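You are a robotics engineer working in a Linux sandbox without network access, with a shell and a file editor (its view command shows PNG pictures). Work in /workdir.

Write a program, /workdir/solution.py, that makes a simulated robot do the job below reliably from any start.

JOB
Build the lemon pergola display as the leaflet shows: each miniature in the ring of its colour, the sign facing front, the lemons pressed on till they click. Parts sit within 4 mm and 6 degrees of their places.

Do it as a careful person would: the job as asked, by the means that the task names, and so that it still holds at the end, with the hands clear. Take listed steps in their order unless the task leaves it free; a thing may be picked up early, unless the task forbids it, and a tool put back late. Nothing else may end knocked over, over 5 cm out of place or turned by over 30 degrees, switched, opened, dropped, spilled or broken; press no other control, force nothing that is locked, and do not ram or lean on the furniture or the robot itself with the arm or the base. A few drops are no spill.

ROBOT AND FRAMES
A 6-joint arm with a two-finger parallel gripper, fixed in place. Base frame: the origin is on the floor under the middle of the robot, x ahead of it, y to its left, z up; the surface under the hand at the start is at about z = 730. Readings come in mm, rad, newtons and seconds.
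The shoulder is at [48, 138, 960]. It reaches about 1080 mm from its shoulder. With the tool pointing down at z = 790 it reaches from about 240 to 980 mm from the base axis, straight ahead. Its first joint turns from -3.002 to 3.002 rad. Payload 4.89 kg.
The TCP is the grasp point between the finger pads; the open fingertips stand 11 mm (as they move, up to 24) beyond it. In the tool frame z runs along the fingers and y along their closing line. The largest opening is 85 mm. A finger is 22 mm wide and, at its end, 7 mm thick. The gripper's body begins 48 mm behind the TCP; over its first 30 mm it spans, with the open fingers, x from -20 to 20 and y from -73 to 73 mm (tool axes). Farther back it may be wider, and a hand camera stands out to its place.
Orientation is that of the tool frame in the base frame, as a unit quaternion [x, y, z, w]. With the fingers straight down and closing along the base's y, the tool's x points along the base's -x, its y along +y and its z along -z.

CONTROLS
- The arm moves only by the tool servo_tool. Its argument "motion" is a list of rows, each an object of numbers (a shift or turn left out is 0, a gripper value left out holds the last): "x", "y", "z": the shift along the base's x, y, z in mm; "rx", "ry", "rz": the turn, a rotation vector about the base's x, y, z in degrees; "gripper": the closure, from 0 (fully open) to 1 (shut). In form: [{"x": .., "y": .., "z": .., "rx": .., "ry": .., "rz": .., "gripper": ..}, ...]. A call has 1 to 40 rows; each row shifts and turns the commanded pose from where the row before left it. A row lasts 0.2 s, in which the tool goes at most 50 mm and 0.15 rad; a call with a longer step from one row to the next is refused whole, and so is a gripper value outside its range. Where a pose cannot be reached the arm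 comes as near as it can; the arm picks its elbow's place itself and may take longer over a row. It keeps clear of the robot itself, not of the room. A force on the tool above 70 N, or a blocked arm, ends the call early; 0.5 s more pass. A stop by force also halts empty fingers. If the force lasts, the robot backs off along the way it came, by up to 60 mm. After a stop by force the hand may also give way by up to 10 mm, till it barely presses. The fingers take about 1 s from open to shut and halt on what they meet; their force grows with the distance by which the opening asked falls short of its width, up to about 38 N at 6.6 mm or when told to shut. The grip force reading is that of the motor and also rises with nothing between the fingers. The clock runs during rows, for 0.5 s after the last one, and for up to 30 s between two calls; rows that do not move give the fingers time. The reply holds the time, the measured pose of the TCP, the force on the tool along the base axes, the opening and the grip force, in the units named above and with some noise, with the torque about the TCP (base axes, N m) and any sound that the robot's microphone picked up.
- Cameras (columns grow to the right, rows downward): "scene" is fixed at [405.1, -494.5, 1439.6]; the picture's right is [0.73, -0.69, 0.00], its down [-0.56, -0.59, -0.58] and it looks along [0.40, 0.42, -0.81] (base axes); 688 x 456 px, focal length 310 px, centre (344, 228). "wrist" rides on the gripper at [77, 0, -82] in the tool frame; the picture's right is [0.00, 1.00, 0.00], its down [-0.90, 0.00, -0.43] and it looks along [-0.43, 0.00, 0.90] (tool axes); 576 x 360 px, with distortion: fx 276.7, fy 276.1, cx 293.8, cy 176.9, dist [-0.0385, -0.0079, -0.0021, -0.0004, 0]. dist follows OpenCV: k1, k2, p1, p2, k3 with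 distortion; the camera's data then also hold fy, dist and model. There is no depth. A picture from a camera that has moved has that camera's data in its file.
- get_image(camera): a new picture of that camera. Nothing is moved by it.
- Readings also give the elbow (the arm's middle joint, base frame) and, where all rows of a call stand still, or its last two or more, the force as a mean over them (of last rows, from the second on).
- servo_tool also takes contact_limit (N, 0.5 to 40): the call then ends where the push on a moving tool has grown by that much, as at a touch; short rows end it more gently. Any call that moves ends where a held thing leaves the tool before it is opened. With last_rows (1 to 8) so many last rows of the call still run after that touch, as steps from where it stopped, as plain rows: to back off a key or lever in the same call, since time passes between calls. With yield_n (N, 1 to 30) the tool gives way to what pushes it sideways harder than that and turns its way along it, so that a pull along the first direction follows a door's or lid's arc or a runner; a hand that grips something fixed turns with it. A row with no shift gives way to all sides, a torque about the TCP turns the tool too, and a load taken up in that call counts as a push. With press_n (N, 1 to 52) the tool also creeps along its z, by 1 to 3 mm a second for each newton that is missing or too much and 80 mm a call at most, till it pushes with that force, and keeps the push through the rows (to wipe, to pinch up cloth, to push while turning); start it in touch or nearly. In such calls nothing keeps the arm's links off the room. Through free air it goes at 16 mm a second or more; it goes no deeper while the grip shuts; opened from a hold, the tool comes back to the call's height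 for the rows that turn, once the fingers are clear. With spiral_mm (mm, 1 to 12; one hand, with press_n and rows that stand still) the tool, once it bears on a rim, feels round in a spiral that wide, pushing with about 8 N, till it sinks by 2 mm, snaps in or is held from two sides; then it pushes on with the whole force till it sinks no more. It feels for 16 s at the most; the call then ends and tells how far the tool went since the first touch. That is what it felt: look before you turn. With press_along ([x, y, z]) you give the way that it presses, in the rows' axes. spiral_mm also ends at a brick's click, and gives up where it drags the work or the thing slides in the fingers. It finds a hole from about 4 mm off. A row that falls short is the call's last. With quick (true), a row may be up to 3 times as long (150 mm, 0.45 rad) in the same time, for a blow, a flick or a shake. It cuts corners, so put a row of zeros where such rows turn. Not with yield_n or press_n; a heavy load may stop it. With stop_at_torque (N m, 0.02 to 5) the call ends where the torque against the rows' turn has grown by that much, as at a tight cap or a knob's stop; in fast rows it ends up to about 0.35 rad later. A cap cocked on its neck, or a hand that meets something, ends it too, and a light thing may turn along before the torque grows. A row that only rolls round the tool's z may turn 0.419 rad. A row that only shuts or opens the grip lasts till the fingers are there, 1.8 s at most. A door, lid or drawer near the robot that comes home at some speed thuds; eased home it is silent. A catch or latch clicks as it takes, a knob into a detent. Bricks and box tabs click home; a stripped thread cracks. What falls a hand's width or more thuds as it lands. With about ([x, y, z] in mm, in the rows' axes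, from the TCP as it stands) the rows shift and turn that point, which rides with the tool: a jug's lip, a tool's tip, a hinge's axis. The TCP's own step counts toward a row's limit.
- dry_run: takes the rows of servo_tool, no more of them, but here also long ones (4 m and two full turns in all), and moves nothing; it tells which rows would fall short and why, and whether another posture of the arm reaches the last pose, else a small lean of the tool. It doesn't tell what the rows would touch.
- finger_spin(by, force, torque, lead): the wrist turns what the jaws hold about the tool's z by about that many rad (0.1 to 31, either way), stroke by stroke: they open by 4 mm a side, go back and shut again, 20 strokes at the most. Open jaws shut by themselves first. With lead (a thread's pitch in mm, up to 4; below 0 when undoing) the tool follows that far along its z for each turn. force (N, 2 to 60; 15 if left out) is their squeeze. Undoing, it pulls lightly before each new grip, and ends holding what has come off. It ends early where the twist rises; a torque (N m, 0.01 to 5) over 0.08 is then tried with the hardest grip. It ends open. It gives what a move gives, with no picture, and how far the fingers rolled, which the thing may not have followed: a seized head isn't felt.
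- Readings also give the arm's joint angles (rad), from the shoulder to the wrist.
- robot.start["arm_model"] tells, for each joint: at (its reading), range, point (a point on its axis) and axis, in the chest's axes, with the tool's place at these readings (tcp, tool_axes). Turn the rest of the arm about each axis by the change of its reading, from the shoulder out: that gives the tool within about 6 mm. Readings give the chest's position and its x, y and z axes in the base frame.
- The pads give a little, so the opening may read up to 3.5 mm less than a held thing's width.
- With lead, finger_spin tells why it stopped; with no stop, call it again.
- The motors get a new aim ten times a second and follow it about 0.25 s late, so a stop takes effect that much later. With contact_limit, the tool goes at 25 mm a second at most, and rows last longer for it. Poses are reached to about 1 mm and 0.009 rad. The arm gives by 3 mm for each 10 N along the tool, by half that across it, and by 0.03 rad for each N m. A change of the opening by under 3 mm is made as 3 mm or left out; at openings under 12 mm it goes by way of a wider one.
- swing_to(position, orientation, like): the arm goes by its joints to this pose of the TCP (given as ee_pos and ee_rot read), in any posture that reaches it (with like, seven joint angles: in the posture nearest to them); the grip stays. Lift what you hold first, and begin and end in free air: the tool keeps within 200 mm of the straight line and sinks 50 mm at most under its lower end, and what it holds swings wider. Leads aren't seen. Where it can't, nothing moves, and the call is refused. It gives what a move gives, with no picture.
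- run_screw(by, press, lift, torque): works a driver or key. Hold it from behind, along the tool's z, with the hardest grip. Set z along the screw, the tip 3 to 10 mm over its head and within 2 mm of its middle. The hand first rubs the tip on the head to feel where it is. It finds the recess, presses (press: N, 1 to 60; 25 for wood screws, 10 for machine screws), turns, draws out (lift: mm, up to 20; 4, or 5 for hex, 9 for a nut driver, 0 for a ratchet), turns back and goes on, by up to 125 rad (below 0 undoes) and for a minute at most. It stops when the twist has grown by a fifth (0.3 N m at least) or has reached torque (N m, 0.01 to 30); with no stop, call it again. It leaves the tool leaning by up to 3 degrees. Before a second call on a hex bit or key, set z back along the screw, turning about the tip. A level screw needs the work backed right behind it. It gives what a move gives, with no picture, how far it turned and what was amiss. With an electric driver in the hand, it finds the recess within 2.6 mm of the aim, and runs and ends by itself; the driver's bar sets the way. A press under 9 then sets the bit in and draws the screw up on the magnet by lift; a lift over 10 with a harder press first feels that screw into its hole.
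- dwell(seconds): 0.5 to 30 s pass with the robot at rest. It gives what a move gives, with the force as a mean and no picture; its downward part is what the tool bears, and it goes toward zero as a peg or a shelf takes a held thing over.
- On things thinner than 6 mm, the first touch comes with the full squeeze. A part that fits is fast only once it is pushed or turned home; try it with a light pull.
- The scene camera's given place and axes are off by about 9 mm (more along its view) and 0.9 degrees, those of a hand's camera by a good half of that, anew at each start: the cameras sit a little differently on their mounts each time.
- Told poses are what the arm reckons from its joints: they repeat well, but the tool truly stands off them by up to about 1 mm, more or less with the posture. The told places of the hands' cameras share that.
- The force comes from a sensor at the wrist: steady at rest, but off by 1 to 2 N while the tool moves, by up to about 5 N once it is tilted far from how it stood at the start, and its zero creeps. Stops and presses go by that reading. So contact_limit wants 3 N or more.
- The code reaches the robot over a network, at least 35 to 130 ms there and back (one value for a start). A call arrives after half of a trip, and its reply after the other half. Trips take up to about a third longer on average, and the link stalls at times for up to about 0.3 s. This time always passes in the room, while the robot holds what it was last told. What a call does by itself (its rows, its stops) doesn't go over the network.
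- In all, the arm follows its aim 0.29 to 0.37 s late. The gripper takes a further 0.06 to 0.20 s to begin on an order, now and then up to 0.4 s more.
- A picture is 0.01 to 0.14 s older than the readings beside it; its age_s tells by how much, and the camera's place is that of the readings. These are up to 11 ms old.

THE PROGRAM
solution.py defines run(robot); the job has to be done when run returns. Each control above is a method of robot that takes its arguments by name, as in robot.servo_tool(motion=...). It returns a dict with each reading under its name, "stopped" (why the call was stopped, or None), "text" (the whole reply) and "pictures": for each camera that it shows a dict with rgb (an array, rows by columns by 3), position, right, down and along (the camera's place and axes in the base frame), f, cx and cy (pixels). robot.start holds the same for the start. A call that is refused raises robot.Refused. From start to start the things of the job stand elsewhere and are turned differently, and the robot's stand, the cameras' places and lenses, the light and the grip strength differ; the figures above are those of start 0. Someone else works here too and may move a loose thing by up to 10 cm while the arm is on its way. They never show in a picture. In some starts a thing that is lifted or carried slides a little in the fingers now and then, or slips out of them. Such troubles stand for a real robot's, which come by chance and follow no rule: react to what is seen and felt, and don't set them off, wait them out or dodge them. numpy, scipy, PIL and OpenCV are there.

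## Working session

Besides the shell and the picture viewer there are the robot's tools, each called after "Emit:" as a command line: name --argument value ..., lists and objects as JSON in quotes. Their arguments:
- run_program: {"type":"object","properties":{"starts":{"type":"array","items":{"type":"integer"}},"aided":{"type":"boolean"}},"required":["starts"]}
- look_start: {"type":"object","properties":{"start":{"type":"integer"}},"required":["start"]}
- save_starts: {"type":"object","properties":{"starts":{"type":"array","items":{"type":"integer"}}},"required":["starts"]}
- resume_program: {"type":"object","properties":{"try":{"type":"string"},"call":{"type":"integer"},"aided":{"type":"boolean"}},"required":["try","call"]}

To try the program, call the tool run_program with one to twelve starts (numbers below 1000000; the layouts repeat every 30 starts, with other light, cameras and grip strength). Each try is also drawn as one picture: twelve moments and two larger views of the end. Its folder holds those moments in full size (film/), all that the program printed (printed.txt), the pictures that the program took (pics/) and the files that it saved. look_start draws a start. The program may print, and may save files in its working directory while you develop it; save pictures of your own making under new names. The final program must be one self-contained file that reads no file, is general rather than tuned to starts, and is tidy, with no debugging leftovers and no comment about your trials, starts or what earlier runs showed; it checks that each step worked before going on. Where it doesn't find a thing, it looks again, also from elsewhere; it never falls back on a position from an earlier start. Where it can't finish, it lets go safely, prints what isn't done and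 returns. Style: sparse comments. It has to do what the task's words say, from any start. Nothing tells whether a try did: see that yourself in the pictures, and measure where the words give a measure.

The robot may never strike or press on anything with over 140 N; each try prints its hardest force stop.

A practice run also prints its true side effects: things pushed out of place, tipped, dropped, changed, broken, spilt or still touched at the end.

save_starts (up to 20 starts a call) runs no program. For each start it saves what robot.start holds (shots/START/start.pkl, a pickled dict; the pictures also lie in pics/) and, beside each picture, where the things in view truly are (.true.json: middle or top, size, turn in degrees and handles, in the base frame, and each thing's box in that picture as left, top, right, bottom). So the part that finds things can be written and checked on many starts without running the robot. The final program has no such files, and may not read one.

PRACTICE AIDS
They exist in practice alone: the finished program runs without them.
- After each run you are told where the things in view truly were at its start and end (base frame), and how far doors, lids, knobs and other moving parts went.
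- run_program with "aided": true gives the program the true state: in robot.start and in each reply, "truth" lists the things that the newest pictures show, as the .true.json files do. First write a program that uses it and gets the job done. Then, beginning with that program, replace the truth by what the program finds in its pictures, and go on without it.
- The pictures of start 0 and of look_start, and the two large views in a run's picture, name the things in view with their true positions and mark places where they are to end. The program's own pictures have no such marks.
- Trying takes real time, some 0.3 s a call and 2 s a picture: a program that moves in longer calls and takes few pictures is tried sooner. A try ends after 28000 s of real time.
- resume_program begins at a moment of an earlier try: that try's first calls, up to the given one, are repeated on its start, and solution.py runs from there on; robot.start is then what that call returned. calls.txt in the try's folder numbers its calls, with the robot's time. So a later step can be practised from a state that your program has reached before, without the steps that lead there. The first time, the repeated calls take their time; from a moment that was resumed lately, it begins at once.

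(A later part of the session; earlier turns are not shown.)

```bash
cd /workdir && cat src/g_bench.py src/e_arm.py
```

```text
# ---------------------------------------------------------------- moving and looking

# Spots to look at from high above, counted from the plinth, and how far to lean.
SWEEP = [(-40, -200, 12), (-40, -370, 12), (150, -380, 28), (150, -200, 28), (170, 30, 32), (140, 230, 28),
         (140, 420, 28), (-60, 420, 12), (-60, 230, 12)]
BACK_SWEEP = [(280, 440, 42), (260, 220, 40), (260, 0, 40), (280, -220, 40), (280, -400, 42)]


class Bench:
    """What is known of the bench, and the ways to move and look about on it."""

    def __init__(self, robot):
        self.arm = Arm(robot)
        self.fixtures, self.loose, self.sites, self.misses = (), [], [], []
        self.plinth = self.held = self.hold = self.origin = self.view = None
        self.sweeps, self.failed = 0, Counter()

    def built(self):
        return [self.plinth] + [site.part for site in self.sites if site.part]

    def standing(self, *without):
        """The boxes of all things on the table."""
        return boxes_of(t for t in [*self.fixtures[1:], *self.built(), *self.loose] if t not in without)

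    def obstacles(self, *without):
        table, leaflet = self.fixtures[:2]
        return self.standing(*without) + table.boxes + moved(table.pose, ROOM) + [(B, h + 8) for B, h in leaflet.boxes]

    def clearance(self, T, opening, boxes, load=None):
        """The room around the arm, the hand and its load at a pose; below zero where it can't be taken."""
        q = self.arm.kin.solve(T)
        if q is None:
            return -99.0
        centres, radii = self.arm.kin.spheres(q)
        body = apply(T, hand_skin(85)[2][0][::7])
        room = min((distances(boxes, centres) - radii).min() - 10,
                   (norm(body[:, None] - centres[:9], axis=2) - radii[:9]).min() + 10)
        for points, margin in hand_skin(round(opening)) + ([] if load is None else [(load, 0)]):
            if room > 0:
                room = min(room, gap(boxes, apply(T, points)) - margin)
        return room

    def load(self):
        return self.held and apply(self.held.pose, self.held.shape.skin[::3])

    def raised(self, T, z):
        """The pose lifted to z, and drawn in towards the shoulder as far as the reach needs."""
        T = placed(T, np.r_[T[:2, 3], max(z, T[2, 3])])
        inward = unit((self.arm.kin.base - T[:3, 3]) * [1, 1, 0])
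        poses = (shift(*inward * d) @ T for d in range(0, 330, 15))
        return next((P for P in poses if self.arm.kin.solve(shift(*-8 * inward) @ P) is not None), T)

    def routes(self, start, goal):
        """Ways to try, as lists of stops: straight, over the top, and with a swing aside at either end."""
        def aside(T, way):
            pan, inward = [(0, 0), (12, 0), (0, 0.1), (-12, 0)][way]
            P = shift(*base) @ turn(Z, pan) @ shift(*-base - inward * (T[:3, 3] - base) * [1, 1, 0]) @ T
            return self.raised(P, T[2, 3] + 30) if way else T

        top, base = max(start[2, 3], goal[2, 3]), self.arm.kin.base
        if norm((goal - start)[:2, 3]) > 200:
            tallest = max([apply(t.pose, t.shape.skin)[:, 2].max() for t in self.loose], default=0)
            hang = 25 if self.held is None else start[2, 3] - apply(start, self.load())[:, 2].min()
            top = max(top, tallest + hang + 20)
        if top < min(start[2, 3], goal[2, 3]) + 60 or norm((goal - start)[:2, 3]) <= 200:
            yield [goal]
        for asides in [(0, 0), (0, 1), (1, 0), (1, 1), (2, 0), (0, 2), (3, 0), (0, 3)]:
            out, back = map(aside, (start, goal), asides)
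            for z in top + np.array([0, 40, 90, 150, 220]):
                a, b = self.raised(out, z), self.raised(back, z)
                yield [out, a, b, back, goal]
                inner = self.raised(placed(downward(), self.plinth.pose[:3, 3] * [0.6, 1, 1]), z)
                yield [out, a, inner, b, back, goal]

    def travel(self, goal, opening=None):
        """Takes the hand to a pose by a way that is clear of everything known."""
        start, boxes, load = self.arm.aim, self.obstacles(), self.load()
        width = max(self.arm.opening, opening or 0)
        ends = [(T, self.clearance(T, width, boxes, load)) for T in (start, goal)]
        legs = {}

        def spare(poses):
            """How much of the room that it should have a way keeps."""
            joints = [self.arm.kin.solve(T) for T in poses]
            if any(q is None for q in joints[1:]):
                return 0
            if np.abs(np.diff([q for q in joints if q is not None], axis=0)).max(initial=0) > 0.7:
                return 0
            least = 1
            for T in poses[1:]:
                need = min([22] + [min(room - 2, 5) + 0.12 * (norm((T - E)[:2, 3]) + 80 * norm(rotvec(T @ inv(E))))
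                                   for E, room in ends])
                least = min(least, 1 - (need - self.clearance(T, width, boxes, load)) / max(need, 1))
                if least < 0.3:
                    break
            return least

        def leg(a, b):
            key = a.tobytes() + b.tobytes()
            if key not in legs:
                poses = self.arm.path(a, b, 30 if self.held else 40)
                legs[key] = spare([a] + poses), poses + [b] * 2
            return legs[key]

        for care in (1, 0.6, 0.3):
            for stops in self.routes(start, goal):
                pairs = [(a, b) for a, b in zip([start] + stops, stops) if not np.allclose(a, b, atol=1e-3)]
                if all(leg(a, b)[0] >= care for a, b in pairs):
                    if care < 1: note('tight way', care)  # DEV
                    if not self.arm.send([T for a, b in pairs for T in leg(a, b)[1]][:-2], opening):
                        raise Trouble(f"the arm was stopped on its way ({self.arm.reply['stopped']})")
                    return
        raise Trouble("there is no clear way for the arm")

    def look(self):
        self.view = self.arm.look()
        return self.view

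    def look_at(self, thing, earlier=(), distance=190):
        """Takes a near picture of a thing, from another side than the earlier views."""
        shape, target = thing.shape, thing.middle
        points = apply(thing.pose, shape.skin[::len(shape.skin) // 25 + 1])
        corners = apply(thing.pose, shape.middle + skin([(np.eye(4), shape.size / 2 + 6)], 999))
        now, boxes, blockers = self.arm.kin.solve(self.arm.aim), self.obstacles(), self.standing(thing)
        side = unit(np.cross(Z, thing.pose[:3, 0]))
        camera, options = inv(self.view.tool) @ self.view.pose, []
        for yaw, pitch, aside, far in product(range(0, 360, 30), (-15, 5, 25, 45), (0, -0.5, 0.5), (1, 1.3, 1.7)):
            R = downward(yaw, pitch)
            sight = (R @ camera)[:3, :3] @ unit(np.array([aside, -0.12, 1]))
            T = placed(R, target - far * distance * sight - apply(R, camera[:3, 3]))
            q = self.arm.kin.solve(T)
            if q is not None:
                apart = min([angle(sight, target - view.eye) for view in earlier], default=90)
                edge_on = 6 * max(0, 0.5 - abs(sight @ side)) if isinstance(shape, Block) else 0
                options.append((0.25 * np.abs(q - now).max() if now is not None else 0, max(0, 45 - apart) / 12,
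                                1.5 * far, abs(angle(sight, -Z) - 33) / 25, 0.3 * abs(aside), edge_on, T))
        best = (np.inf, None)
        for *costs, T in sorted(options, key=lambda o: sum(o[:-1])):
            if sum(costs) >= best[0]:
                break
            view = self.view.moved_to(T)
            cost = sum(costs) + 4 * (1 - view.sees(points, blockers).mean()) + 3 * (1 - view.sees(corners).mean())
            if cost < best[0] and self.clearance(T, 85, boxes) > 25:
                best = cost, T
        if best[1] is None:
            raise Trouble(f"the {thing} can't be looked at")
        self.travel(best[1], 85)
        return self.look()

    def aim_at(self, target, height, lean, yaw=0):
        """A pose that looks at the target from a height, leaning more where the reach is short."""
        for more in range(0, 41, 4):
            way = yaw if more == 0 else heading(target - self.arm.kin.base) * min(1, more / 12)
            T = camera_pose(target, height / np.cos(np.radians(lean + more)), way, lean + more)
            if self.arm.kin.solve(shift(x=10) @ T) is not None:
                return T
        return None

    def fly(self, T):
        if self.fixtures:
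            self.travel(T, 85)
        elif not self.arm.go(T, opening=85):
            raise Trouble("the arm was stopped on its way")

    def sweep(self, centre, offsets):
        """Pictures of the whole bench, from high above it."""
        views = []
        for dx, dy, lean in offsets:
            T = self.aim_at(centre + [dx, dy, 0], 335, lean)
            if T is not None and (not self.fixtures or self.clearance(T, 85, self.obstacles()) > 20):
                self.fly(T)
                views.append(self.look())
        return views

    def settle_in(self):
        """Finds the plinth, calibrates the camera on it, and looks over the bench."""
        ahead = np.array([690.0, -60.0, TABLE_Z])
        for dx, dy in ((0, 0), (-60, -150), (-60, 150), (100, 0)):
            self.fly(self.aim_at(ahead + [dx, dy, 0], 420, 20))
            views = [self.look()]
            T, merit = find_plinth(views[0], TABLE_Z + PLINTH_HEIGHT)
            if merit > 0.55:
                break
        else:
            raise Trouble("the plinth is not to be seen")
        for distance, yaw, lean in ((230, 0, 8), (260, 0, 45), (220, -75, 20), (220, 75, 20)):
            P = camera_pose(T[:3, 3], distance, yaw, lean)
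            if self.arm.kin.solve(P) is not None:
                self.fly(P)
                views.append(self.look())
        self.arm.mount, T = calibrate(views, T, self.arm.mount)
        self.arm.white = np.median([sample(v.rgb, v.project(apply(T, [line((-80, 50, 0), (80, 50, 0))[0]])))[0]
                                    for v in views[1:]], (0, 1))
        self.fly(placed(downward(), np.r_[T[:2, 3] - [80, 0], T[2, 3] + 240]))
        views += self.sweep(T[:3, 3] - PLINTH_HEIGHT * Z, SWEEP)
        shown = [v for v in views if support(PLINTH, T, [v])[1] > 100]
        self.arm.mount, T = calibrate(shown, T, self.arm.mount)
        for view in views:
            view.adjust(self.arm.mount, self.arm.white)
        self.plinth = Thing(PLINTH, T)
        self.sites = sites_in_order(ring_colours(views[1:5], T))
        self.fixtures = find_fixtures(views, T[:3, 3], T[2, 3] - PLINTH_HEIGHT)
        self.search(views)
        note('settled', self.arm.mount[:3, 3], T[:3, 3], heading(T[:, 0]), len(self.loose), [s.colour for s in self.sites[:5]])  # DEV

    def wanted(self):
        return [site.kind for site in self.sites if not site.part]

    def search(self, views):
        """Finds the loose parts in the views, and looks further back on the bench where some are missing."""
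        self.loose = find_parts(self.wanted(), views, self.fixtures, self.built(), self.loose, self.misses)
        if len(self.loose) < len(self.wanted()):
            views += self.sweep(apply(self.fixtures[0].pose, (190, 0, 0)), BACK_SWEEP)
            self.loose = find_parts(self.wanted(), views, self.fixtures, self.built(), self.loose, self.misses)

    def survey(self):
        """Looks over the whole bench again, since things are not where they were."""
        table, old = self.fixtures[0].pose, self.plinth.pose
        self.sweeps += 1
        jog = np.array([(0, 0, 0), (30, 45, 8), (-30, -25, -5)][self.sweeps % 3])
        views = self.sweep(apply(table, (190, 0, 0)), np.array([(0, 0, 8), (0, -90, 16)] + SWEEP + [(0, 90, 16)]) + jog)
        self.shift_display(find_plinth_again(views, old, moved(inv(old), boxes_of(self.built()[1:]))))
        with suppress(Trouble):
            self.fixtures = find_fixtures(views, self.plinth.pose[:3, 3], table[2, 3])
        self.search(views)
        note('surveyed', len(self.loose), len(self.wanted()), (self.plinth.pose - old)[:3, 3], things=self.loose, views=views)  # DEV

    def shift_display(self, plinth):
        change = plinth @ inv(self.plinth.pose)
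        for thing in self.built():
            thing.pose = change @ thing.pose


def ring_colours(views, plinth):
    """The colour of each ring on the plinth."""
    misses = []
    for x, y in RINGS:
        points = apply(plinth, circle(x, y, 0, 19, 24)[0])
        pixels = np.vstack([sample(v.log, v.project(points)[None])[0][v.sees(points)] for v in views])
        hue = cv2.cvtColor(np.exp(np.median(pixels, 0))[None, None], cv2.COLOR_RGB2HSV)[0, 0, 0]
        misses.append([abs((hue - TINTS[colour][0] + 180) % 360 - 180) for colour in COLOURS])
    return [COLOURS[k] for k in linear_sum_assignment(np.square(misses))[1]]


# ---------------------------------------------------------------- the arm

class Kinematics:
    """The six joints of the arm, in the posture that it starts in: elbow up, wrist not flipped."""

    def __init__(self, start):
        model = start["arm_model"]
        real = [0, 1, 3, 4, 5, 6]
        points = np.array(model["point"])[real] + start["chest position"]
        axes = np.array(model["axis"])[real]
        self.limits = np.array(model["range"])[real]
        self.base = points[0]
        self.upper, self.fore = (norm(np.cross(points[k + 1] - points[k], axes[1])) for k in (1, 2))
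        self.aside = (points[4] - points[0]) @ axes[1]
        self.wrist = (points[4] - points[5]) @ axes[4]
        self.hand = (np.array(model["tcp"]) + start["chest position"] - points[4]) @ axes[5]

    def solve(self, T):
        """The joint angles for a tool pose, or None."""
        x, z = T[:3, 0], T[:3, 2]
        centre = T[:3, 3] - self.hand * z - self.base
        if norm(centre[:2]) < self.aside + 60:
            return None
        pan = np.arctan2(centre[1], centre[0]) - np.arcsin(self.aside / norm(centre[:2]))
        out, left = np.array([np.cos(pan), np.sin(pan), 0]), np.array([-np.sin(pan), np.cos(pan), 0])
        back = unit(np.cross(left, z))
        joint = centre + self.wrist * back
        r, h = joint @ out, joint[2]
        cosine = (r * r + h * h - self.upper ** 2 - self.fore ** 2) / (2 * self.upper * self.fore)
        if abs(cosine) > 1:
            return None
        elbow = np.arccos(cosine)
        lift = np.arctan2(r, h) - np.arctan2(self.fore * np.sin(elbow), self.upper + self.fore * cosine)
        nod = lift + elbow + np.pi / 2 - (np.arctan2(-back @ out, -back[2]) + np.pi / 2) % (2 * np.pi) + np.pi / 2
        q = np.array([pan, lift, elbow, nod, np.arccos(np.clip(left @ z, -1, 1)),
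                      np.arctan2(np.cross(back, x) @ z, back @ x)])
        spare = np.minimum(q - self.limits[:, 0], self.limits[:, 1] - q)
        # Bent further, the wrist would meet the forearm.
        bend = np.interp(abs(q[3] - 2.3), (1.2, 2.2), (2.5, 2.2))
        return q if (spare > [0.1, 0.1, 0.2, 0.1, 0.05, 0.06]).all() and 0.22 < q[4] < bend else None

    def chain(self, q):
        """The elbow, the three joints of the wrist and the tool's pose."""
        out, left = np.array([np.cos(q[0]), np.sin(q[0]), 0]), np.array([-np.sin(q[0]), np.cos(q[0]), 0])

        def along(a):
            return np.sin(a) * out + np.cos(a) * Z

        elbow = self.base + self.upper * along(q[1])
        first = elbow + self.fore * along(q[1] + q[2])
        back = -along(q[1] + q[2] - q[3] + np.pi / 2)
        second = first + self.aside * left
        third = second - self.wrist * back
        z = np.cos(q[4]) * left + np.sin(q[4]) * np.cross(back, left)
        x = np.cos(q[5]) * back + np.sin(q[5]) * np.cross(z, back)
        T = shift(*third + self.hand * z)
        T[:3, :3] = np.c_[x, np.cross(z, x), z]
        return elbow, first, second, third, T

    def spheres(self, q):
        """Centres and radii of spheres that cover the forearm and the wrist."""
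        elbow, first, second, third, T = self.chain(q)
        z = T[:3, 2]
        links = [(elbow, first, 50, 9), (first - 0.16 * (second - first), second, 52, 5),
                 (second - 0.2 * (third - second), third, 48, 4), (third - 25 * z, third + 80 * z, 45, 4)]
        return (np.vstack([np.linspace(a, b, n) for a, b, _, n in links]),
                np.concatenate([np.full(n, r) for _, _, r, n in links]))


class Arm:
    """Moves the tool and keeps the last readings and the commanded pose."""

    def __init__(self, robot):
        self.robot = robot
        self.kin = Kinematics(robot.start)
        self.mount, self.white = np.eye(4), 220.0
        self.clicks = 0
        self.note(robot.start)
        self.aim = self.pose.copy()

    def note(self, reply):
        self.reply = reply
        self.pose = placed(twist(np.r_[0, 0, 0, Rotation.from_quat(reply["ee_rot"]).as_rotvec()]), reply["ee_pos"])
        self.opening = reply["gripper_width"]
        heard = " ".join(row for row in reply["text"].splitlines() if row.startswith("heard"))
        self.clicks += "snap" in heard or "click" in heard

    def path(self, start, goal, step=45.0):
        """Poses along the straight line to the goal, turning the way that the joints allow."""
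        a, b = self.kin.solve(start), self.kin.solve(goal)
        way = goal[:3, 3] - start[:3, 3]
        spin = rotvec(goal @ inv(start))
        by_joints = a is not None and b is not None and (norm(spin) > 0.6 or abs(b[5] - a[5]) > 2)
        n = int(norm(way) / step + 0.999) or 1
        while True:
            poses = []
            for t in np.arange(1, n) / n:
                R = self.kin.chain(a + t * (b - a))[4] if by_joints else twist(np.r_[0, 0, 0, t * spin]) @ start
                poses.append(placed(R, start[:3, 3] + t * way))
            poses.append(goal)
            widest = max(norm(rotvec(q @ inv(p))) for p, q in zip([start] + poses, poses))
            if widest < 0.145 or n > 150:
                return poses
            n = max(n + 1, int(n * widest / 0.145))

    def send(self, poses, opening=None, **options):
        """Runs through the poses; tells whether the tool got to the last one unstopped."""
        for k in range(0, len(poses), 40):
            rows, last = [], self.aim
            for T in poses[k:k + 40]:
                step = np.r_[T[:3, 3] - last[:3, 3], np.degrees(rotvec(T @ inv(last)))]
                rows.append(dict(zip(("x", "y", "z", "rx", "ry", "rz"), step.tolist())))
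                last = T
            if opening is not None:
                rows[0]["gripper"] = float(np.clip(1 - opening / 85, 0, 1))
            try:
                self.note(self.robot.servo_tool(motion=rows, **options))
            except self.robot.Refused as refusal:
                raise Trouble(f"a move was refused ({refusal})") from refusal
            if self.reply["stopped"] or (norm(self.pose[:3, 3] - last[:3, 3]) > 12 and norm(self.reply["force"]) < 9):
                way = [self.aim] + poses[k:k + 40]
                way = [placed(b, p) for a, b in zip(way, way[1:]) for p in np.linspace(a[:3, 3], b[:3, 3], 30)]
                on_line = min(way, key=lambda T: norm((T - self.pose)[:3, 3]))
                self.aim = on_line if "row's line" in self.reply["text"] else self.pose.copy()
                if 'as much as was asked' not in str(self.reply['stopped']): note('STOP', self.reply["stopped"], self.reply["force"], (self.pose - last)[:3, 3], [l for l in self.reply['text'].split('\n')[9:] if not l.startswith(('chest', 'joints allow', 'elbow'))])  # DEV
                return False
            self.aim = last
        return True

    def go(self, goal, step=45.0, opening=None, **options):
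        return self.send(self.path(self.aim, goal, step), opening, **options)

    def resync(self):
        """Counts further moves from where the tool really is."""
        self.aim = self.pose.copy()

    def creep(self, goal, point, tolerance=0.35):
        """Shifts the tool until a point that rides with it stands where it would at the goal."""
        for _ in range(4):
            miss = apply(goal, point) - apply(self.pose, point)
            note('   creep', miss, 1000 * rotvec(self.pose @ inv(goal)))  # DEV
            if norm(miss[:2]) < tolerance and abs(miss[2]) < 1.2:
                return
            self.go(shift(*miss * (0.8 if norm(miss) < 2 else 1)) @ self.aim, 2.0, contact_limit=5)

    def push(self, force, depth):
        """Goes down until the push has grown by so much."""
        return self.go(shift(z=-depth) @ self.aim, 1.5 if force < 10 else 2.5, contact_limit=force)

    def ease(self):
        """Takes a lasting downward push off the tool."""
        if self.reply["force"][2] > 7:
            self.go(shift(z=self.pose[2, 3] - self.aim[2, 3]) @ self.aim, 3)

    def grip(self, opening):
        self.note(self.robot.servo_tool(motion=[{"gripper": float(np.clip(1 - opening / 85, 0, 1))}]))

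    def look(self):
        picture = self.robot.get_image(camera="wrist")["pictures"]["wrist"]
        return View(picture, self.pose, self.opening, self.mount, self.white)


def camera_pose(target, distance, yaw, lean):
    """The tool pose whose camera looks at the target from that far, leaning from the vertical towards yaw."""
    R = downward(yaw, lean - 25.5)
    sight = apply(turn(Z, yaw) @ turn(Y, -lean), -Z)
    return placed(R, np.asarray(target) - distance * sight - apply(R, CAMERA_AT))
```

```bash
cd /workdir && cat src/c_view.py src/z_dev.py dev.py mk.py; cat t31.py t34.py; cat sm.sh lg.sh ex.sh par.sh
```

```text
# ---------------------------------------------------------------- pictures

# hue, its spread, range of saturation, range of brightness (the plinth's top is 1)
TINTS = {"yellow": (54, 13, (0.42, 9), (0.3, 9)), "orange": (23, 10, (0.54, 9), (0.55, 9)),
         "green": (115, 40, (0.3, 9), (0.1, 9)), "blue": (220, 25, (0.38, 9), (0.3, 9)),
         "red": (354, 13, (0.4, 9), (0.35, 9)), "dark": (20, 18, (0.3, 9), (0.02, 0.45)),
         "brown": (19, 13, (0.3, 9), (0.02, 0.83)), "oak": (28, 11, (0.36, 9), (0.1, 1.1)),
         "pine": (33, 8, (0.24, 0.58), (0.35, 9)), "clay": (14, 12, (0.28, 9), (0.2, 9)),
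         "pale": (0, 999, (-1, 0.24), (0.3, 9))}
COLOURS = ("yellow", "orange", "green", "blue", "red")


class View:
    """A picture of the hand camera, with the tool's pose and the opening when it was taken."""

    def __init__(self, picture, tool, opening, mount, white):
        self.rgb = picture["rgb"]
        axes = np.array([picture["right"], picture["down"], picture["along"]]).T
        self.told = placed(twist(np.r_[0, 0, 0, Rotation.from_matrix(axes).as_rotvec()]), picture["position"])
        self.tool, self.opening = tool, opening
        self.focal = np.array([picture["f"], picture.get("fy", picture["f"])])
        self.centre = np.array([picture["cx"], picture["cy"]]) - 0.5
        self.dist = np.array(picture.get("dist", np.zeros(5)), float)
        self.size = np.array(self.rgb.shape[1::-1])
        self.fingers = moved(tool, hand_boxes(round(opening))[:12])
        self.smooth = cv2.GaussianBlur(self.rgb.astype(np.float32), (0, 0), 0.7)
        self.smooth *= 128 / max(np.median(self.smooth), 40)
        self.twin = None
        self.adjust(mount, white)

    def adjust(self, mount, white=None):
        if white is not None:
            balanced = cv2.GaussianBlur((self.rgb / white).astype(np.float32), (0, 0), 0.7)
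            self.hsv, self.log, self.tints = cv2.cvtColor(balanced, cv2.COLOR_RGB2HSV), np.log(balanced + 0.04), {}
            self.chroma = balanced @ np.float32([[-325, -160], [600, 160], [-275, 0]])
        self.pose = self.told @ mount
        self.eye = self.pose[:3, 3]

    def moved_to(self, tool):
        """The same camera at another pose of the tool, to tell what it would see."""
        other = copy.copy(self)
        other.pose = tool @ inv(self.tool) @ self.pose
        other.eye, other.fingers = other.pose[:3, 3], moved(tool, hand_boxes(85)[:12])
        return other

    def project(self, points):
        c = (points - self.eye) @ self.pose[:3, :3]
        depth = np.maximum(c[..., 2], 1.0)
        x, y = c[..., 0] / depth, c[..., 1] / depth
        r = np.minimum(x * x + y * y, 2.5)
        k1, k2, p1, p2, k3 = self.dist
        gain = 1 + r * (k1 + r * (k2 + r * k3))
        bent = np.stack([x * gain + 2 * p1 * x * y + p2 * (r + 2 * x * x),
                         y * gain + 2 * p2 * x * y + p1 * (r + 2 * y * y)], -1)
        return bent * self.focal + self.centre

    def rays(self, pixels):
        flat = (np.asarray(pixels, float).reshape(-1, 1, 2) - self.centre) / self.focal
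        return np.c_[cv2.undistortPoints(flat, np.eye(3), self.dist)[:, 0], np.ones(len(flat))] @ self.pose[:3, :3].T

    def on_plane(self, pixels, z):
        rays = self.rays(pixels)
        return self.eye + rays * ((z - self.eye[2]) / np.minimum(rays[:, 2], -0.05))[:, None]

    def inside(self, pixels, margin=4):
        return ((pixels > margin) & (pixels < self.size - 1 - margin)).all(-1)

    def sees(self, points, blockers=()):
        return self.inside(self.project(points)) & ~hidden(self.fingers + list(blockers), points, self.eye, 1.0)

    @cached_property
    def free(self):
        """1 where the picture shows the room, 0 where it shows the fingers."""
        mask = np.ones(self.size[::-1], np.float32)
        for finger in self.fingers:
            corners = np.clip(self.project(skin([(finger[0], finger[1] + 1)], 999)), -2000, 2000)
            cv2.fillConvexPoly(mask, cv2.convexHull(corners.astype(np.int32)), 0)
        return cv2.erode(mask, np.ones((5, 5)), borderValue=0)

    def tint(self, name):
        """How well each pixel matches a named colour, from 0 to 1."""
        if name not in self.tints:
            hue, spread, saturation, value = TINTS[name]
            h, s, v = np.moveaxis(self.hsv, 2, 0)
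            margins = [(spread - np.abs((h - hue + 180) % 360 - 180)) / 5, (s - saturation[0]) / 0.1,
                       (saturation[1] - s) / 0.1, (v - value[0]) / 0.06, (value[1] - v) / 0.1]
            self.tints[name] = np.clip(np.min(margins, 0) + 0.5, 0, 1)
        return self.tints[name]

    def normals(self, points, tangents):
        pixels = self.project(points)
        along = unit(self.project(points + 0.2 * tangents) - pixels)
        return pixels, np.stack([-along[..., 1], along[..., 0]], -1)

    def contrast(self, shape, pixels, normals, reach):
        """The colour gradient across the outline, in steps of half a pixel along the normals.

        With a twin picture, only edges count that both show at the same pixels.
        """
        steps = np.arange(-reach - 1, reach + 1.1, 0.5)
        across = pixels[:, None] + steps[:, None] * normals[:, None]
        along = normals[:, None, ::-1] * [1, -1]
        image = self.chroma if shape is LEMON else self.smooth
        colours = sum(sample(image, across + s * along, cv2.INTER_CUBIC) for s in (-1, 0, 1)) / 3
        gradient = norm(colours[:, 2:] - colours[:, :-2], axis=2)
        if self.twin:
            gradient = np.minimum(gradient, self.twin.contrast(shape, pixels, normals, reach)[1])
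        return steps[1:-1], gradient

    def edges(self, shape, points, tangents, reach):
        """The picture's edge next to each outline point: pixel, normal and weight."""
        pixels, normals = self.normals(points, tangents)
        steps, g = self.contrast(shape, pixels, normals, reach)
        peaks = (g[:, 1:-1] >= g[:, :-2]) & (g[:, 1:-1] > g[:, 2:])
        merit = peaks * np.sqrt(g[:, 1:-1]) * np.exp(-0.7 * (steps[1:-1] / reach) ** 2)
        rows, best = np.arange(len(points)), merit.argmax(1) + 1
        a, b, c = g[rows, best - 1], g[rows, best], g[rows, best + 1]
        offset = steps[best] + np.clip(0.25 * (a - c) / np.minimum(a - 2 * b + c, -1e-6), -0.5, 0.5)
        return pixels + offset[:, None] * normals, normals, peaks.any(1) * b ** 2 / (b ** 2 + 100)


def sample(image, pixels, how=cv2.INTER_LINEAR):
    pixels = np.clip(pixels, -9, 9999).astype(np.float32)
    return cv2.remap(image, pixels[..., 0], pixels[..., 1], how)


def outline_in(view, shape, T, blockers=()):
    """The outline points of a shape at T that the view shows, in the shape's frame."""
    points, tangents = shape.outline(apply(inv(T), view.eye))
    if not len(points):
        return points, tangents
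    ray = unit(apply(inv(T), view.eye) - points)
    seen = view.sees(apply(T, points), blockers) & (np.abs((ray * tangents).sum(1)) < 0.97)
    return points[seen], tangents[seen]


def calibrate(views, T, mount):
    """The camera's true seat on its mount and the plinth's pose, from views of the plinth."""
    x = np.r_[mount[:3, 3], rotvec(mount), T[:3, 3], np.radians(heading(T[:, 0]))]

    def unpack(x):
        for view in views:
            view.adjust(twist(x[:6]))
        return twist(np.r_[x[6:9], 0, 0, x[9]])

    def misfit(x):
        T = unpack(x)
        errors = [((view.project(apply(T, points)) - pixels) * normals).sum(1) * weights
                  for view, points, pixels, normals, weights in matches]
        return np.concatenate(errors + [x[:3] / 8, x[3:6] / 0.015])

    unpack(x)
    own = [fit(PLINTH, T, [view], (8, 8, 8, 0.02, 0.02, 0.05), scan=12)[0] for view in views]
    for reach in (2, 1.5, 1.5):
        matches = []
        for view, S in zip(views, own):
            points, tangents = outline_in(view, PLINTH, S)
            matches.append((view, points, *view.edges(PLINTH, apply(S, points), tangents @ S[:3, :3].T, reach)))
        if reach == 2:
            x = least_squares(misfit, x, loss="soft_l1", x_scale="jac").x
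        x = least_squares(misfit, x, loss="cauchy", f_scale=0.3, x_scale="jac").x
        own = [unpack(x)] * len(views)
    return twist(x[:6]), own[0]


def support(shape, T, views, blockers=()):
    """The share of the visible outline that lies on an edge of the pictures, and its number of points."""
    hits = []
    for view in views:
        points, tangents = outline_in(view, shape, T, blockers)
        if len(points):
            found, _, weights = view.edges(shape, apply(T, points), tangents @ T[:3, :3].T, 2)
            hits.append(weights * np.exp(-((found - view.project(apply(T, points))) ** 2).sum(1) / 1.5))
    hits = np.concatenate(hits + [np.zeros(0)])
    return hits.sum() / (len(hits) + 3), len(hits)


def tinted(views, T, blockers, name, points, outward=None):
    """The share of a thing's points that show a colour, of those that face the cameras."""
    points, values = apply(T, points), [np.zeros(0)]
    for view in views:
        seen = view.sees(points, blockers)
        if outward is not None:
            seen &= (unit(view.eye - points) @ T[:3, :3] * outward).sum(1) > 0.1
        values.append(sample(view.tint(name), view.project(points)[None])[0][seen])
    values = np.concatenate(values)
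    return values.mean() if len(values) else 0.0


def motion_of(view, points, centre, normals):
    """How far each point's picture moves along its normal for a small shift and turn about the centre."""
    pixels = view.project(points)
    by_shift = np.stack([((view.project(points + 0.1 * e) - pixels) * normals).sum(1) for e in (X, Y, Z)], 1) / 0.1
    return np.c_[by_shift, np.cross(points - centre, by_shift)]


def fit(shape, T, views, slack, scan=0.0, blockers=(), frame=None):
    """Moves a shape from T onto the pictures' edges; gives the pose and its support.

    slack is the doubt in T as three shifts and three turns (rad) in the given frame, by default
    the base's axes at the shape's origin. With scan, so many mm around T are searched first.
    """
    F = shift(*T[:3, 3]) if frame is None else frame
    axes, slack = F[:3, :3], np.maximum(slack, 1e-5)
    to_base = np.kron(np.eye(2), axes)
    state = np.zeros(6)

    def pose():
        return F @ twist(state) @ inv(F) @ T

    def outlines():
        S = pose()
        for view in views:
            points, tangents = outline_in(view, shape, S, blockers)
            if len(points):
                yield view, apply(S, points), tangents @ S[:3, :3].T

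    if scan:
        steps, tables = [], []
        for view, points, tangents in outlines():
            pixels, normals = view.normals(points, tangents)
            steps.append(motion_of(view, points, F[:3, 3], normals) @ to_base)
            g = view.contrast(shape, pixels, normals, 40)[1]
            g = ndimage.maximum_filter1d(g / (g + 15), 3, axis=1)
            tables.append(g - ndimage.uniform_filter1d(g, 21, axis=1))
        if steps:
            steps, tables = np.vstack(steps), np.vstack(tables)
            rows, rng = np.arange(len(steps)), np.random.default_rng(0)
            spread = slack * scan / slack[:3].max()
            pool = np.zeros((1, 6))
            for width, count in ((1, 4000), (0.3, 1500), (0.1, 800)):
                trials = pool[rng.integers(len(pool), size=count)] + rng.uniform(-1, 1, (count, 6)) * spread * width
                pool = np.vstack([pool, trials])
                cells = np.clip(np.rint(2 * pool @ steps.T + 81), 0, tables.shape[1] - 1).astype(int)
                merit = tables[rows, cells].mean(1) - 0.002 * ((pool / spread) ** 2).sum(1)
                pool = pool[np.argsort(-merit)[:12]]
            state = pool[0]
    for reach in (3, 2.5, 2, 1.5, 1.5):
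        rows, errors, weights = [], [], []
        for view, points, tangents in outlines():
            found, normals, weight = view.edges(shape, points, tangents, reach)
            rows.append(motion_of(view, points, apply(F, state[:3]), normals) @ to_base)
            errors.append(((found - view.project(points)) * normals).sum(1))
            weights.append(weight)
        if not rows:
            return T, 0.0
        J, errors, weights = np.vstack(rows), np.concatenate(errors), np.concatenate(weights)
        step = np.zeros(6)
        for _ in range(4):
            w = weights / (1 + ((errors - J @ step) / (reach / 3)) ** 2)
            step = np.linalg.solve(J.T @ (w[:, None] * J) + np.diag(slack ** -2.0),
                                   J.T @ (w * errors) - state / slack ** 2)
        state = state + step
    return pose(), support(shape, pose(), views, blockers)[0]




# ------- dev harness
import pickle, time, traceback, os
LOG = []
class Proxy:
    def __init__(self, robot, calls=0):
        self.r, self.start, self.Refused, self.calls = robot, robot.start, robot.Refused, calls
    def __getattr__(self, name):
        f = getattr(self.r, name)
        def call(**k):
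            out = f(**k); self.calls += 1
            if 't' in out: NOW[0] = out['t']
            for l in out['text'].split('\n'):
                if any(w in l for w in ('sound', 'heard', 'click', 'thud')) and name != 'get_image': note('SOUND', l)
            return out
        return call
NOW = [0.0]; ROBOT = [None]
def fmt(x):
    if isinstance(x, (float, np.floating)): return f'{x:.2f}'
    if isinstance(x, (np.ndarray, list, tuple)): return '[' + ' '.join(f'{v:.1f}' if isinstance(v, (float, np.floating)) and not isinstance(x, tuple) else fmt(v) for v in x) + ']'
    return str(x)
def note(*a, things=(), views=()):
    text = f'{ROBOT[0].calls:4d} {NOW[0]:6.1f} ' + ' '.join(fmt(x) for x in a)
    open('log.txt', 'a').write(text + '\n')
    if views: LOG.append((text, [(t.shape.name, t.pose.copy(), t.colour) for t in things], [v.call for v in views]))
SHOTS = {}
def _look(self):
    picture = self.robot.get_image(camera="wrist")["pictures"]["wrist"]
    v = View(picture, self.pose, self.opening, self.mount, self.white); v.call = self.robot.calls
    SHOTS[v.call] = ({k: x for k, x in picture.items() if k != 'rgb'}, self.pose.copy(), self.opening)
    return v
Arm.look = _look
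Arm.error = lambda self: ((self.pose - self.aim)[:3, 3], 1000 * rotvec(self.pose @ inv(self.aim)))
SH = {s.name: s for s in (PLINTH, BEAM, RAFTER, SIGN, BOTTLE, POST, LEMON, TABLE, LEAFLET, RACK_TRAY, RAIL_TRAY, DISPLAY)}
def pack(t): return t and (t.shape.name, t.pose.copy(), t.colour)
def unpack(t): return t and Thing(SH[t[0]], t[1], t[2])
CK = {}
def checkpoint(b):
    CK[ROBOT[0].calls] = dict(fixtures=[pack(t) for t in b.fixtures], loose=[pack(t) for t in b.loose], plinth=pack(b.plinth), parts=[pack(s.part) for s in b.sites],
        colours=[s.colour for s in b.sites[:5]], mount=b.arm.mount, white=b.arm.white, aim=b.arm.aim.copy(), model=b.arm.kin.__dict__.copy(), last=(b.arm.pose.copy(), b.arm.opening))
    note('--- checkpoint', sum(bool(s.part) for s in b.sites), 'cpu', time.process_time()); dump(b)
def dump(b):
    pickle.dump(dict(log=LOG, shots=SHOTS, ck=CK, mount=b.arm.mount, white=b.arm.white), open('dump.pkl', 'wb'))
def restore(b, c):
    b.fixtures = tuple(map(unpack, c['fixtures'])); b.loose = list(map(unpack, c['loose'])); b.plinth = unpack(c['plinth'])
    b.sites = sites_in_order(c['colours'])
    for s, p in zip(b.sites, c['parts']): s.part = unpack(p); s.clicked = bool(p) and s.shape is LEMON
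    b.arm.mount, b.arm.white = c['mount'], c['white']
_run = run
def run(robot):
    ROBOT[0] = robot = Proxy(robot)
    builders = []
    init, settle = Builder.__init__, Builder.settle_in
    def _init(self, r):
        if RESUME:
            c = pickle.load(open(f'/workdir/runs/{RESUME[0]}/dump.pkl', 'rb'))['ck'][RESUME[1]]
            Kinematics.__init__ = lambda k, s: k.__dict__.update(c['model'])
            if 'ee_pos' not in r.start:
                r.start = dict(r.start, ee_pos=c['last'][0][:3, 3], ee_rot=Rotation.from_matrix(c['last'][0][:3, :3]).as_quat(), gripper_width=c['last'][1])
            def _settle(self):
                restore(self, c); robot.calls = RESUME[2]; self.arm.note(robot.dwell(seconds=0.5)); self.arm.resync(); self.look()
            Builder.settle_in = _settle
        init(self, r); builders.append(self)
    Builder.__init__ = _init
    try:
        _run(robot)
    except Exception:
        note('CRASH', traceback.format_exc()[-700:]); print(traceback.format_exc()[-200:])
    finally:
        Builder.__init__, Builder.settle_in = init, settle
        if builders: dump(builders[0])
    print('calls', robot.calls, 'cpu', round(time.process_time()))
import glob,pickle,json,time
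from tools import montage,load
LIB=''.join(open(f).read() for f in sorted(glob.glob('/workdir/src/[a-y]_*.py')))
open('/workdir/lib.py','w').write(LIB)
from lib import *
np.set_printoptions(suppress=True,precision=2,linewidth=200)
def oldviews(run,mount):
    out=[]
    for s in pickle.load(open(f'/workdir/runs/{run}/shots.pkl','rb')):
        if 'wrist' not in s['pictures']: continue
        r=s['state'];T=placed(twist(np.r_[0,0,0,Rotation.from_quat(r['ee_rot']).as_rotvec()]),r['ee_pos'])
        out.append(View(s['pictures']['wrist'],T,r['gripper_width'],mount,220.))
    return out
def draw(view,items=(),k=2,mask=False,blockers=(),gamma=1):
    im=cv2.resize((255*(view.rgb/255.)**gamma).astype(np.uint8),None,fx=k,fy=k,interpolation=cv2.INTER_CUBIC)
    if mask:
        m=cv2.resize(view.free,None,fx=k,fy=k)>.5
        im[m!=ndimage.binary_erosion(m,border_value=1)]=(255,0,255)
    cols=[(0,255,0),(255,0,255),(0,255,255),(255,0,0),(0,0,255),(255,255,0)]
    for i,(sh,T) in enumerate(items):
        P,_=outline_in(view,sh,T,blockers)
        for u in view.project(apply(T,P)): cv2.circle(im,tuple(int(round(c*16)) for c in (u+.5)*k-.5),12 if k<3 else 18,cols[i%6],-1,cv2.LINE_AA,4)
    return im
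def crop(view,items,pt,size=100,k=4,**kw):
    im=draw(view,items,k,**kw);u=((view.project(np.array(pt,float))+.5)*k).astype(int);s=size*k//2
    im=np.pad(im,((s+400,s+400),(s+400,s+400),(0,0)));u=np.clip(u,-400,[576*k+400,360*k+400])+400
    return im[u[1]:u[1]+2*s,u[0]:u[0]+2*s]
def survey(s,run='006'):
    S=pickle.load(open(f'/workdir/runs/{run}_start{s}/shots.pkl','rb'))
    M,P=pickle.load(open(f'/workdir/runs/{run}_start{s}/cal.pkl','rb'))
    vs=oldviews(f'{run}_start{s}',M)
    w=np.median(sample(vs[1].rgb,vs[1].project(apply(P,np.array([[[x,y,0] for x in range(-80,81,10) for y in (-35,45,60)]]))))[0],0)
    for v in vs: v.adjust(M,w)
    truth={}
    for x in S:
        for t in x.get('truth',[]): truth[(t['name'],tuple(t['centre']))]=t
    return vs,P,list(truth.values())
def rect(v,T,w,h,res,step=10,gamma=.8):
    x,y=np.meshgrid(np.arange(-w,w,res),np.arange(h,-h,-res))
    im=sample(v.rgb,v.project(apply(T,np.stack([x,y,0*x],-1))),cv2.INTER_CUBIC);im=(255*(im/255.)**gamma).astype(np.uint8);o=im.copy()
    for x in np.arange(-(w//step)*step,w,step): cv2.line(o,(int(round((x+w)/res)),0),(int(round((x+w)/res)),im.shape[0]),(255,0,255) if x%(5*step)==0 else (0,255,255),1)
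    for y in np.arange(-(h//step)*step,h,step): cv2.line(o,(0,int(round((h-y)/res))),(im.shape[1],int(round((h-y)/res))),(255,0,255) if y%(5*step)==0 else (0,255,255),1)
    return cv2.addWeighted(im,.7,o,.3,0)
SH={s.name:s for s in (PLINTH,BEAM,RAFTER,SIGN,BOTTLE,POST,LEMON,TABLE,LEAFLET,RACK_TRAY,RAIL_TRAY,DISPLAY)}
def things(s): return [Thing(SH[n],T,c) for n,T,c in pickle.load(open(f'/workdir/tmp/F{s}.pkl','rb'))]
import lib as _lib
def _note(*a,**k): pass
_lib.note=_note
class Run:
    def __init__(s,name):
        s.dir=(glob.glob(f'/workdir/runs/{name}*')or[name])[0];s.d=pickle.load(open(s.dir+'/dump.pkl','rb'));s.log=s.d['log'];s.cache={}
    def view(s,c):
        if c not in s.cache:
            p,T,w=s.d['shots'][c];f=sorted(glob.glob(f'{s.dir}/pics/*_wrist.png'),key=lambda f:int(f.split('/')[-1].split('_')[0]))
            ks=sorted(s.d['shots']);f=f[len(f)-len(ks)+ks.index(c)]
            s.cache[c]=View(dict(p,rgb=np.ascontiguousarray(cv2.imread(f)[...,::-1])),T,w,s.d['mount'],s.d['white']);s.cache[c].call=c
        return s.cache[c]
    def entries(s,key,name=None,lo=0,hi=1e9):
        for text,ths,calls in s.log:
            if key in text and lo<=int(text.split()[0])<=hi and (name is None or ths[0][0]==name): yield text,[Thing(SH[n],T,c) for n,T,c in ths],[s.view(c) for c in calls]
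    def builder(s,call):
        c=s.d['ck'][call];b=Builder.__new__(Builder);b.arm=Arm.__new__(Arm);b.arm.kin=Kinematics.__new__(Kinematics);b.arm.kin.__dict__.update(c['model'])
        u=lambda t:t and Thing(SH[t[0]],t[1],t[2])
        b.fixtures=tuple(map(u,c['fixtures']));b.loose=list(map(u,c['loose']));b.plinth=u(c['plinth']);b.sites=sites_in_order(c['colours'])
        for x,p in zip(b.sites,c['parts']): x.part=u(p)
        b.arm.aim=b.arm.pose=c['aim'];b.arm.opening=85;b.held=None;b.failed=Counter();b.misses=[];b.view=s.view(max(k for k in s.d['shots'] if k<=call+1));return b
"""mk.py [final | RUN CALL]"""
import sys,glob,re
lib=''.join(open(f).read() for f in sorted(glob.glob('/workdir/src/[a-y]_*.py')))
if sys.argv[1:]==['final']:
    out=''.join(l for l in lib.splitlines(True) if '# DEV' not in l)
else:
    res=(sys.argv[1],int(sys.argv[2]),int(sys.argv[-1])) if len(sys.argv)>2 else None
    out=lib+open('/workdir/src/z_dev.py').read()+f'RESUME = {res!r}\n'
compile(out,'solution.py','exec');open('/workdir/solution.py','w').write(out);print(len(out.splitlines()),'lines')
from dev import *
import sys
for spec in sys.argv[1].split():
    name,ck=spec.split(':');r=Run(name);ck=max(c for c in r.d['ck'] if c<=int(ck));b=r.builder(ck);site=next(s for s in b.sites if not s.part)
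    for t in b.loose:
        if t.shape is not site.shape: continue
        t0=time.time();p=b.staging(t,site);out=f'{name} {ck} {t.middle} {t.pose[:3,2]} {time.time()-t0:.0f}s '
        if p:
            c,h,pick,place=p;goal=place@inv(h.tool);out+=f'cost {c:.1f} tilts {angle(pick[:3,2],-Z):.0f} {angle(place[:3,2],-Z):.0f} to {goal[:3,3]} {goal[:3,2]}'
            if True:
                old=t.pose;t.pose=goal;d=b.direct(t,site);out+=f' direct {d and round(d[0],1)}';t.pose=old
        print(out,flush=True)
from dev import *
import sys
name,ck=sys.argv[1].split(':');r=Run(name);ck=max(c for c in r.d['ck'] if c<=int(ck));b=r.builder(ck);site=next(s for s in b.sites if not s.part)
t=[t for t in b.loose if t.shape is site.shape][0]
t.pose=[ths for text,ths,vs in r.entries('inspect',None,ck,ck+12)][0][0].pose
print(site,site.pose(b.plinth.pose)[:3,3],t.middle,t.pose[:3,2])
boxes=b.obstacles(t);goals=variants(LEMON,site.pose(b.plinth.pose))
for h in holds_for(LEMON):
    if h.cost<3:
        c,T=b.best_pose([(0,G@h.tool) for G in goals],h.opening,boxes,28,30)
        c2,T2=b.best_pose([(0,G@h.tool) for G in variants(LEMON,t.pose)],h.opening,boxes,40,30)
        print(round(h.cost,2),round(np.degrees(np.arctan2(h.tool[0,2],-h.tool[2,2]))),'place',round(c,1),'pick',round(c2,1))
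for goals in b.stopovers(t,site):
    g=list(islice(goals,96));p=b.plan(t,g,LIFT,35,later=b.to_come(t));print(len(g),g and g[0][:3,2],p and (p[0],angle(p[2][:3,2],-Z),angle(p[3][:3,2],-Z)))
#!/bin/bash
# summary of runs: sm.sh 022
for d in /workdir/runs/$1_start*; do n=$(basename $d); echo "=== $n"; ./lg.sh $n 'TROUBLE|STOP|CRASH|stage|hemmed|tight|set down|touch|thud|crash|pop|press ' ${2:-170} | head -${3:-22}
./lg.sh $n 'lowered|inspect' 200 | awk '{if($3=="inspect"){printf "\n%s:", substr($4,1,3)} else printf " %.1f",$5}' | tr '\n' ' '; echo; done
#!/bin/bash
# lg.sh RUN [grep-pattern] 
cat /workdir/runs/$1*/log.txt | sed 's/stopped in row \([0-9]*\):.*got/row \1/; s/  */ /g' | grep -E "${2:-.}" | cut -c1-${3:-200}
./lg.sh $1 'EXP|levelled|led in|lowered|pushed|measure|STOP|plan|TROUB' 120 | sed 's/stopped in row \([0-9]*\).*asked/row \1/' | cut -d' ' -f4- | awk '/^EXP/{printf "\n"} {if($1=="lowered"||$1=="pushed") printf "%s %s %s | ",$1,$3,$4; else if($1=="led") printf "led %s %s | ",$3,$4; else if($1=="plan") printf "hold %s | ",$8; else printf "%s | ",$0}'
export OMP_NUM_THREADS=1 OPENBLAS_NUM_THREADS=1
python3 -c "import dev"
python3 $1 "$2" $4 > tmp/o1 2>&1 & (sleep 1; python3 $1 "$3" $4 >tmp/o2 2>&1); wait; cat tmp/o1 tmp/o2
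```

```bash
cd /workdir && cp -r src src_bak5 && ./lg.sh 028_start21 . 190 | awk '$1>=600 && $1<=700' | grep -v creep | head -70; cat t26.py; nproc
```

```text
 601 1083.6 track [0.2 -0.2 0.0] -0.18 [0.90 56]
 601 1083.6 measure beam [0.2 -0.4 0.3] 0.52 merit 0.84
 605 1091.0 inspect lemon [628.4 342.7 752.4] [0.7 0.6 -0.6] tilt 84.66 merit 0.55
 605 1091.0 stage lemon 26.09 tilts 14.19 75.52 open 39 [-18.8 1.3 27.0] to [501.7 518.4 756.4]
 608 1104.4 hover [-0.0 -0.1 0.0] merit 0.76
 610 1109.4 shut 31.30 [0.4 -1.3 2.0] [-0.1 0.2 0.6]
 615 1117.5 in hand 0 [0.0 -0.1 -0.0] [0.0 0.0 0.0] merit 0.06
 615 1117.5 in hand 0.05 [0.0 -0.0 1.8] [0.0 -3.1 0.0] merit 0.12
 615 1117.5 in hand 0.17 [1.2 -0.1 2.5] [0.0 -3.5 0.0] merit 0.10
 621 1124.0 set down 21.91
 623 1127.2 --- checkpoint 19 cpu 136.09
 627 1136.3 track [-0.1 0.0 0.4] -0.11 [0.92 112]
 627 1136.3 measure beam [-0.1 0.2 -1.5] 1.01 merit 0.85
 631 1143.8 inspect lemon [519.4 524.1 746.1] [0.0 -2.5 -27.4] tilt 90.46 merit 0.00
 631 1143.8 TROUBLE the lemon is not where it was
 655 1172.0 surveyed 1 1 [0.3 -0.0 -0.3]
 655 1172.0 --- checkpoint 19 cpu 145.51
 659 1183.1 track [-0.0 -0.3 -0.1] 0.07 [0.90 47]
 659 1183.1 measure beam [-0.1 -0.6 -0.2] 0.77 merit 0.78
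 663 1190.4 inspect lemon [560.8 472.2 744.4] [0.3 -0.5 0.0] tilt 84.79 merit 0.57
 663 1190.4 stage lemon 24.04 tilts 24.46 61.12 open 39 [-16.8 2.5 31.5] to [566.6 516.0 761.0]
 666 1201.5 hover [-0.0 0.0 0.0] merit 0.48
 668 1206.5 shut 31.30 [0.5 -1.7 1.0] [0.6 -0.2 -0.1]
 673 1213.9 in hand 0 [-0.0 -0.0 0.0] [-0.0 -0.0 -0.0] merit 0.21
 673 1213.9 in hand 0.05 [0.0 0.1 1.5] [0.0 1.6 0.0] merit 0.29
 673 1213.9 in hand 0.17 [0.6 0.1 2.0] [0.0 -1.8 0.0] merit 0.33
 676 1220.6 set down 0.65
 678 1223.9 --- checkpoint 19 cpu 154.43
 682 1231.9 track [-0.1 -0.3 -0.1] -0.02 [0.91 81]
 682 1231.9 measure beam [-0.5 -0.2 -0.5] 0.31 merit 0.82
 686 1240.2 inspect lemon [555.0 525.9 751.4] [1.9 -0.9 -0.9] tilt 1.20 merit 0.39
 686 1240.2 plan 0.03 tilts 1.20 0.00 open 44 [-0.0 0.0 37.0]
 689 1244.8 hover [-0.0 0.0 -0.2] merit 0.43
 691 1250.5 shut 30.00 [-0.2 0.2 1.3] [0.3 0.2 0.4]
 696 1260.7 in hand 0 [-0.0 -0.2 -0.0] [0.0 -0.0 -0.0] merit 0.17
 696 1260.7 in hand 0.05 [-0.0 -0.2 -0.8] [0.0 -0.3 -0.0] merit 0.19
 696 1260.7 in hand 0.17 [-1.4 -0.1 1.8] [0.0 -1.0 -0.0] merit 0.21
 696 1260.7 track [0.1 0.1 -0.2] 0.01 [0.88 38]
 698 1262.1 track [0.2 0.2 -0.3] -0.02 [0.88 36]
from dev import *
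import sys
r=Run(sys.argv[1]);tiles=[]
for key,c in eval(sys.argv[2]):
    for text,ths,vs in r.entries(key,None,c,c):
        for v in vs[-2 if key=='inspect' else -1:]:
            tiles.append(draw(v,[(t.shape,t.pose) for t in ths],1))
if len(tiles)%2: tiles.append(tiles[0]*0)
cv2.imwrite('tmp/a.png',np.vstack([np.hstack(tiles[i:i+2]) for i in range(0,len(tiles),2)])[...,::-1])
2
```

```bash
cd /workdir && python3 t34.py 028_start21:605
```

```text
lemon at (110, 55) on the plinth [773.57  -3.   908.84] [628.43 342.7  752.43] [-0.17 -0.98  0.09]
0.0 0 place 0.0 pick 30
0.25 15 place 0.3 pick 30
0.5 30 place 1.0 pick 30
0.75 45 place 2.3 pick 30
0.95 -15 place 0.3 pick 30
1.0 60 place 4.4 pick 30
1.2 -30 place 1.1 pick 30
1.25 75 place 30 pick 30
1.45 -45 place 2.4 pick 30
1.5 90 place 30 pick 0.4
1.7 -60 place 4.1 pick 30
1.75 105 place 30 pick 0.8
1.95 -75 place 30 pick 30
2.0 120 place 30 pick 1.8
2.2 -90 place 30 pick 0.2
2.25 135 place 30 pick 3.6
2.45 -105 place 30 pick 0.6
2.7 -120 place 30 pick 1.5
2.95 -135 place 30 pick 2.9
96 [ 0. -0.  1.] (np.float64(26.067131532281117), np.float64(14.189424549851212), np.float64(75.52249124003079))
96 [ 0.    0.97 -0.22] (np.float64(2.0888725190517836), np.float64(5.3394440749398475), np.float64(13.000000867080686))
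96 [ 0. -0.  1.] (np.float64(26.067131532281117), np.float64(14.189424549851212), np.float64(75.52249124003079))
96 [-0.   -0.97 -0.22] (np.float64(2.081226021024195), np.float64(5.3394440749398475), np.float64(13.000000867080686))
```

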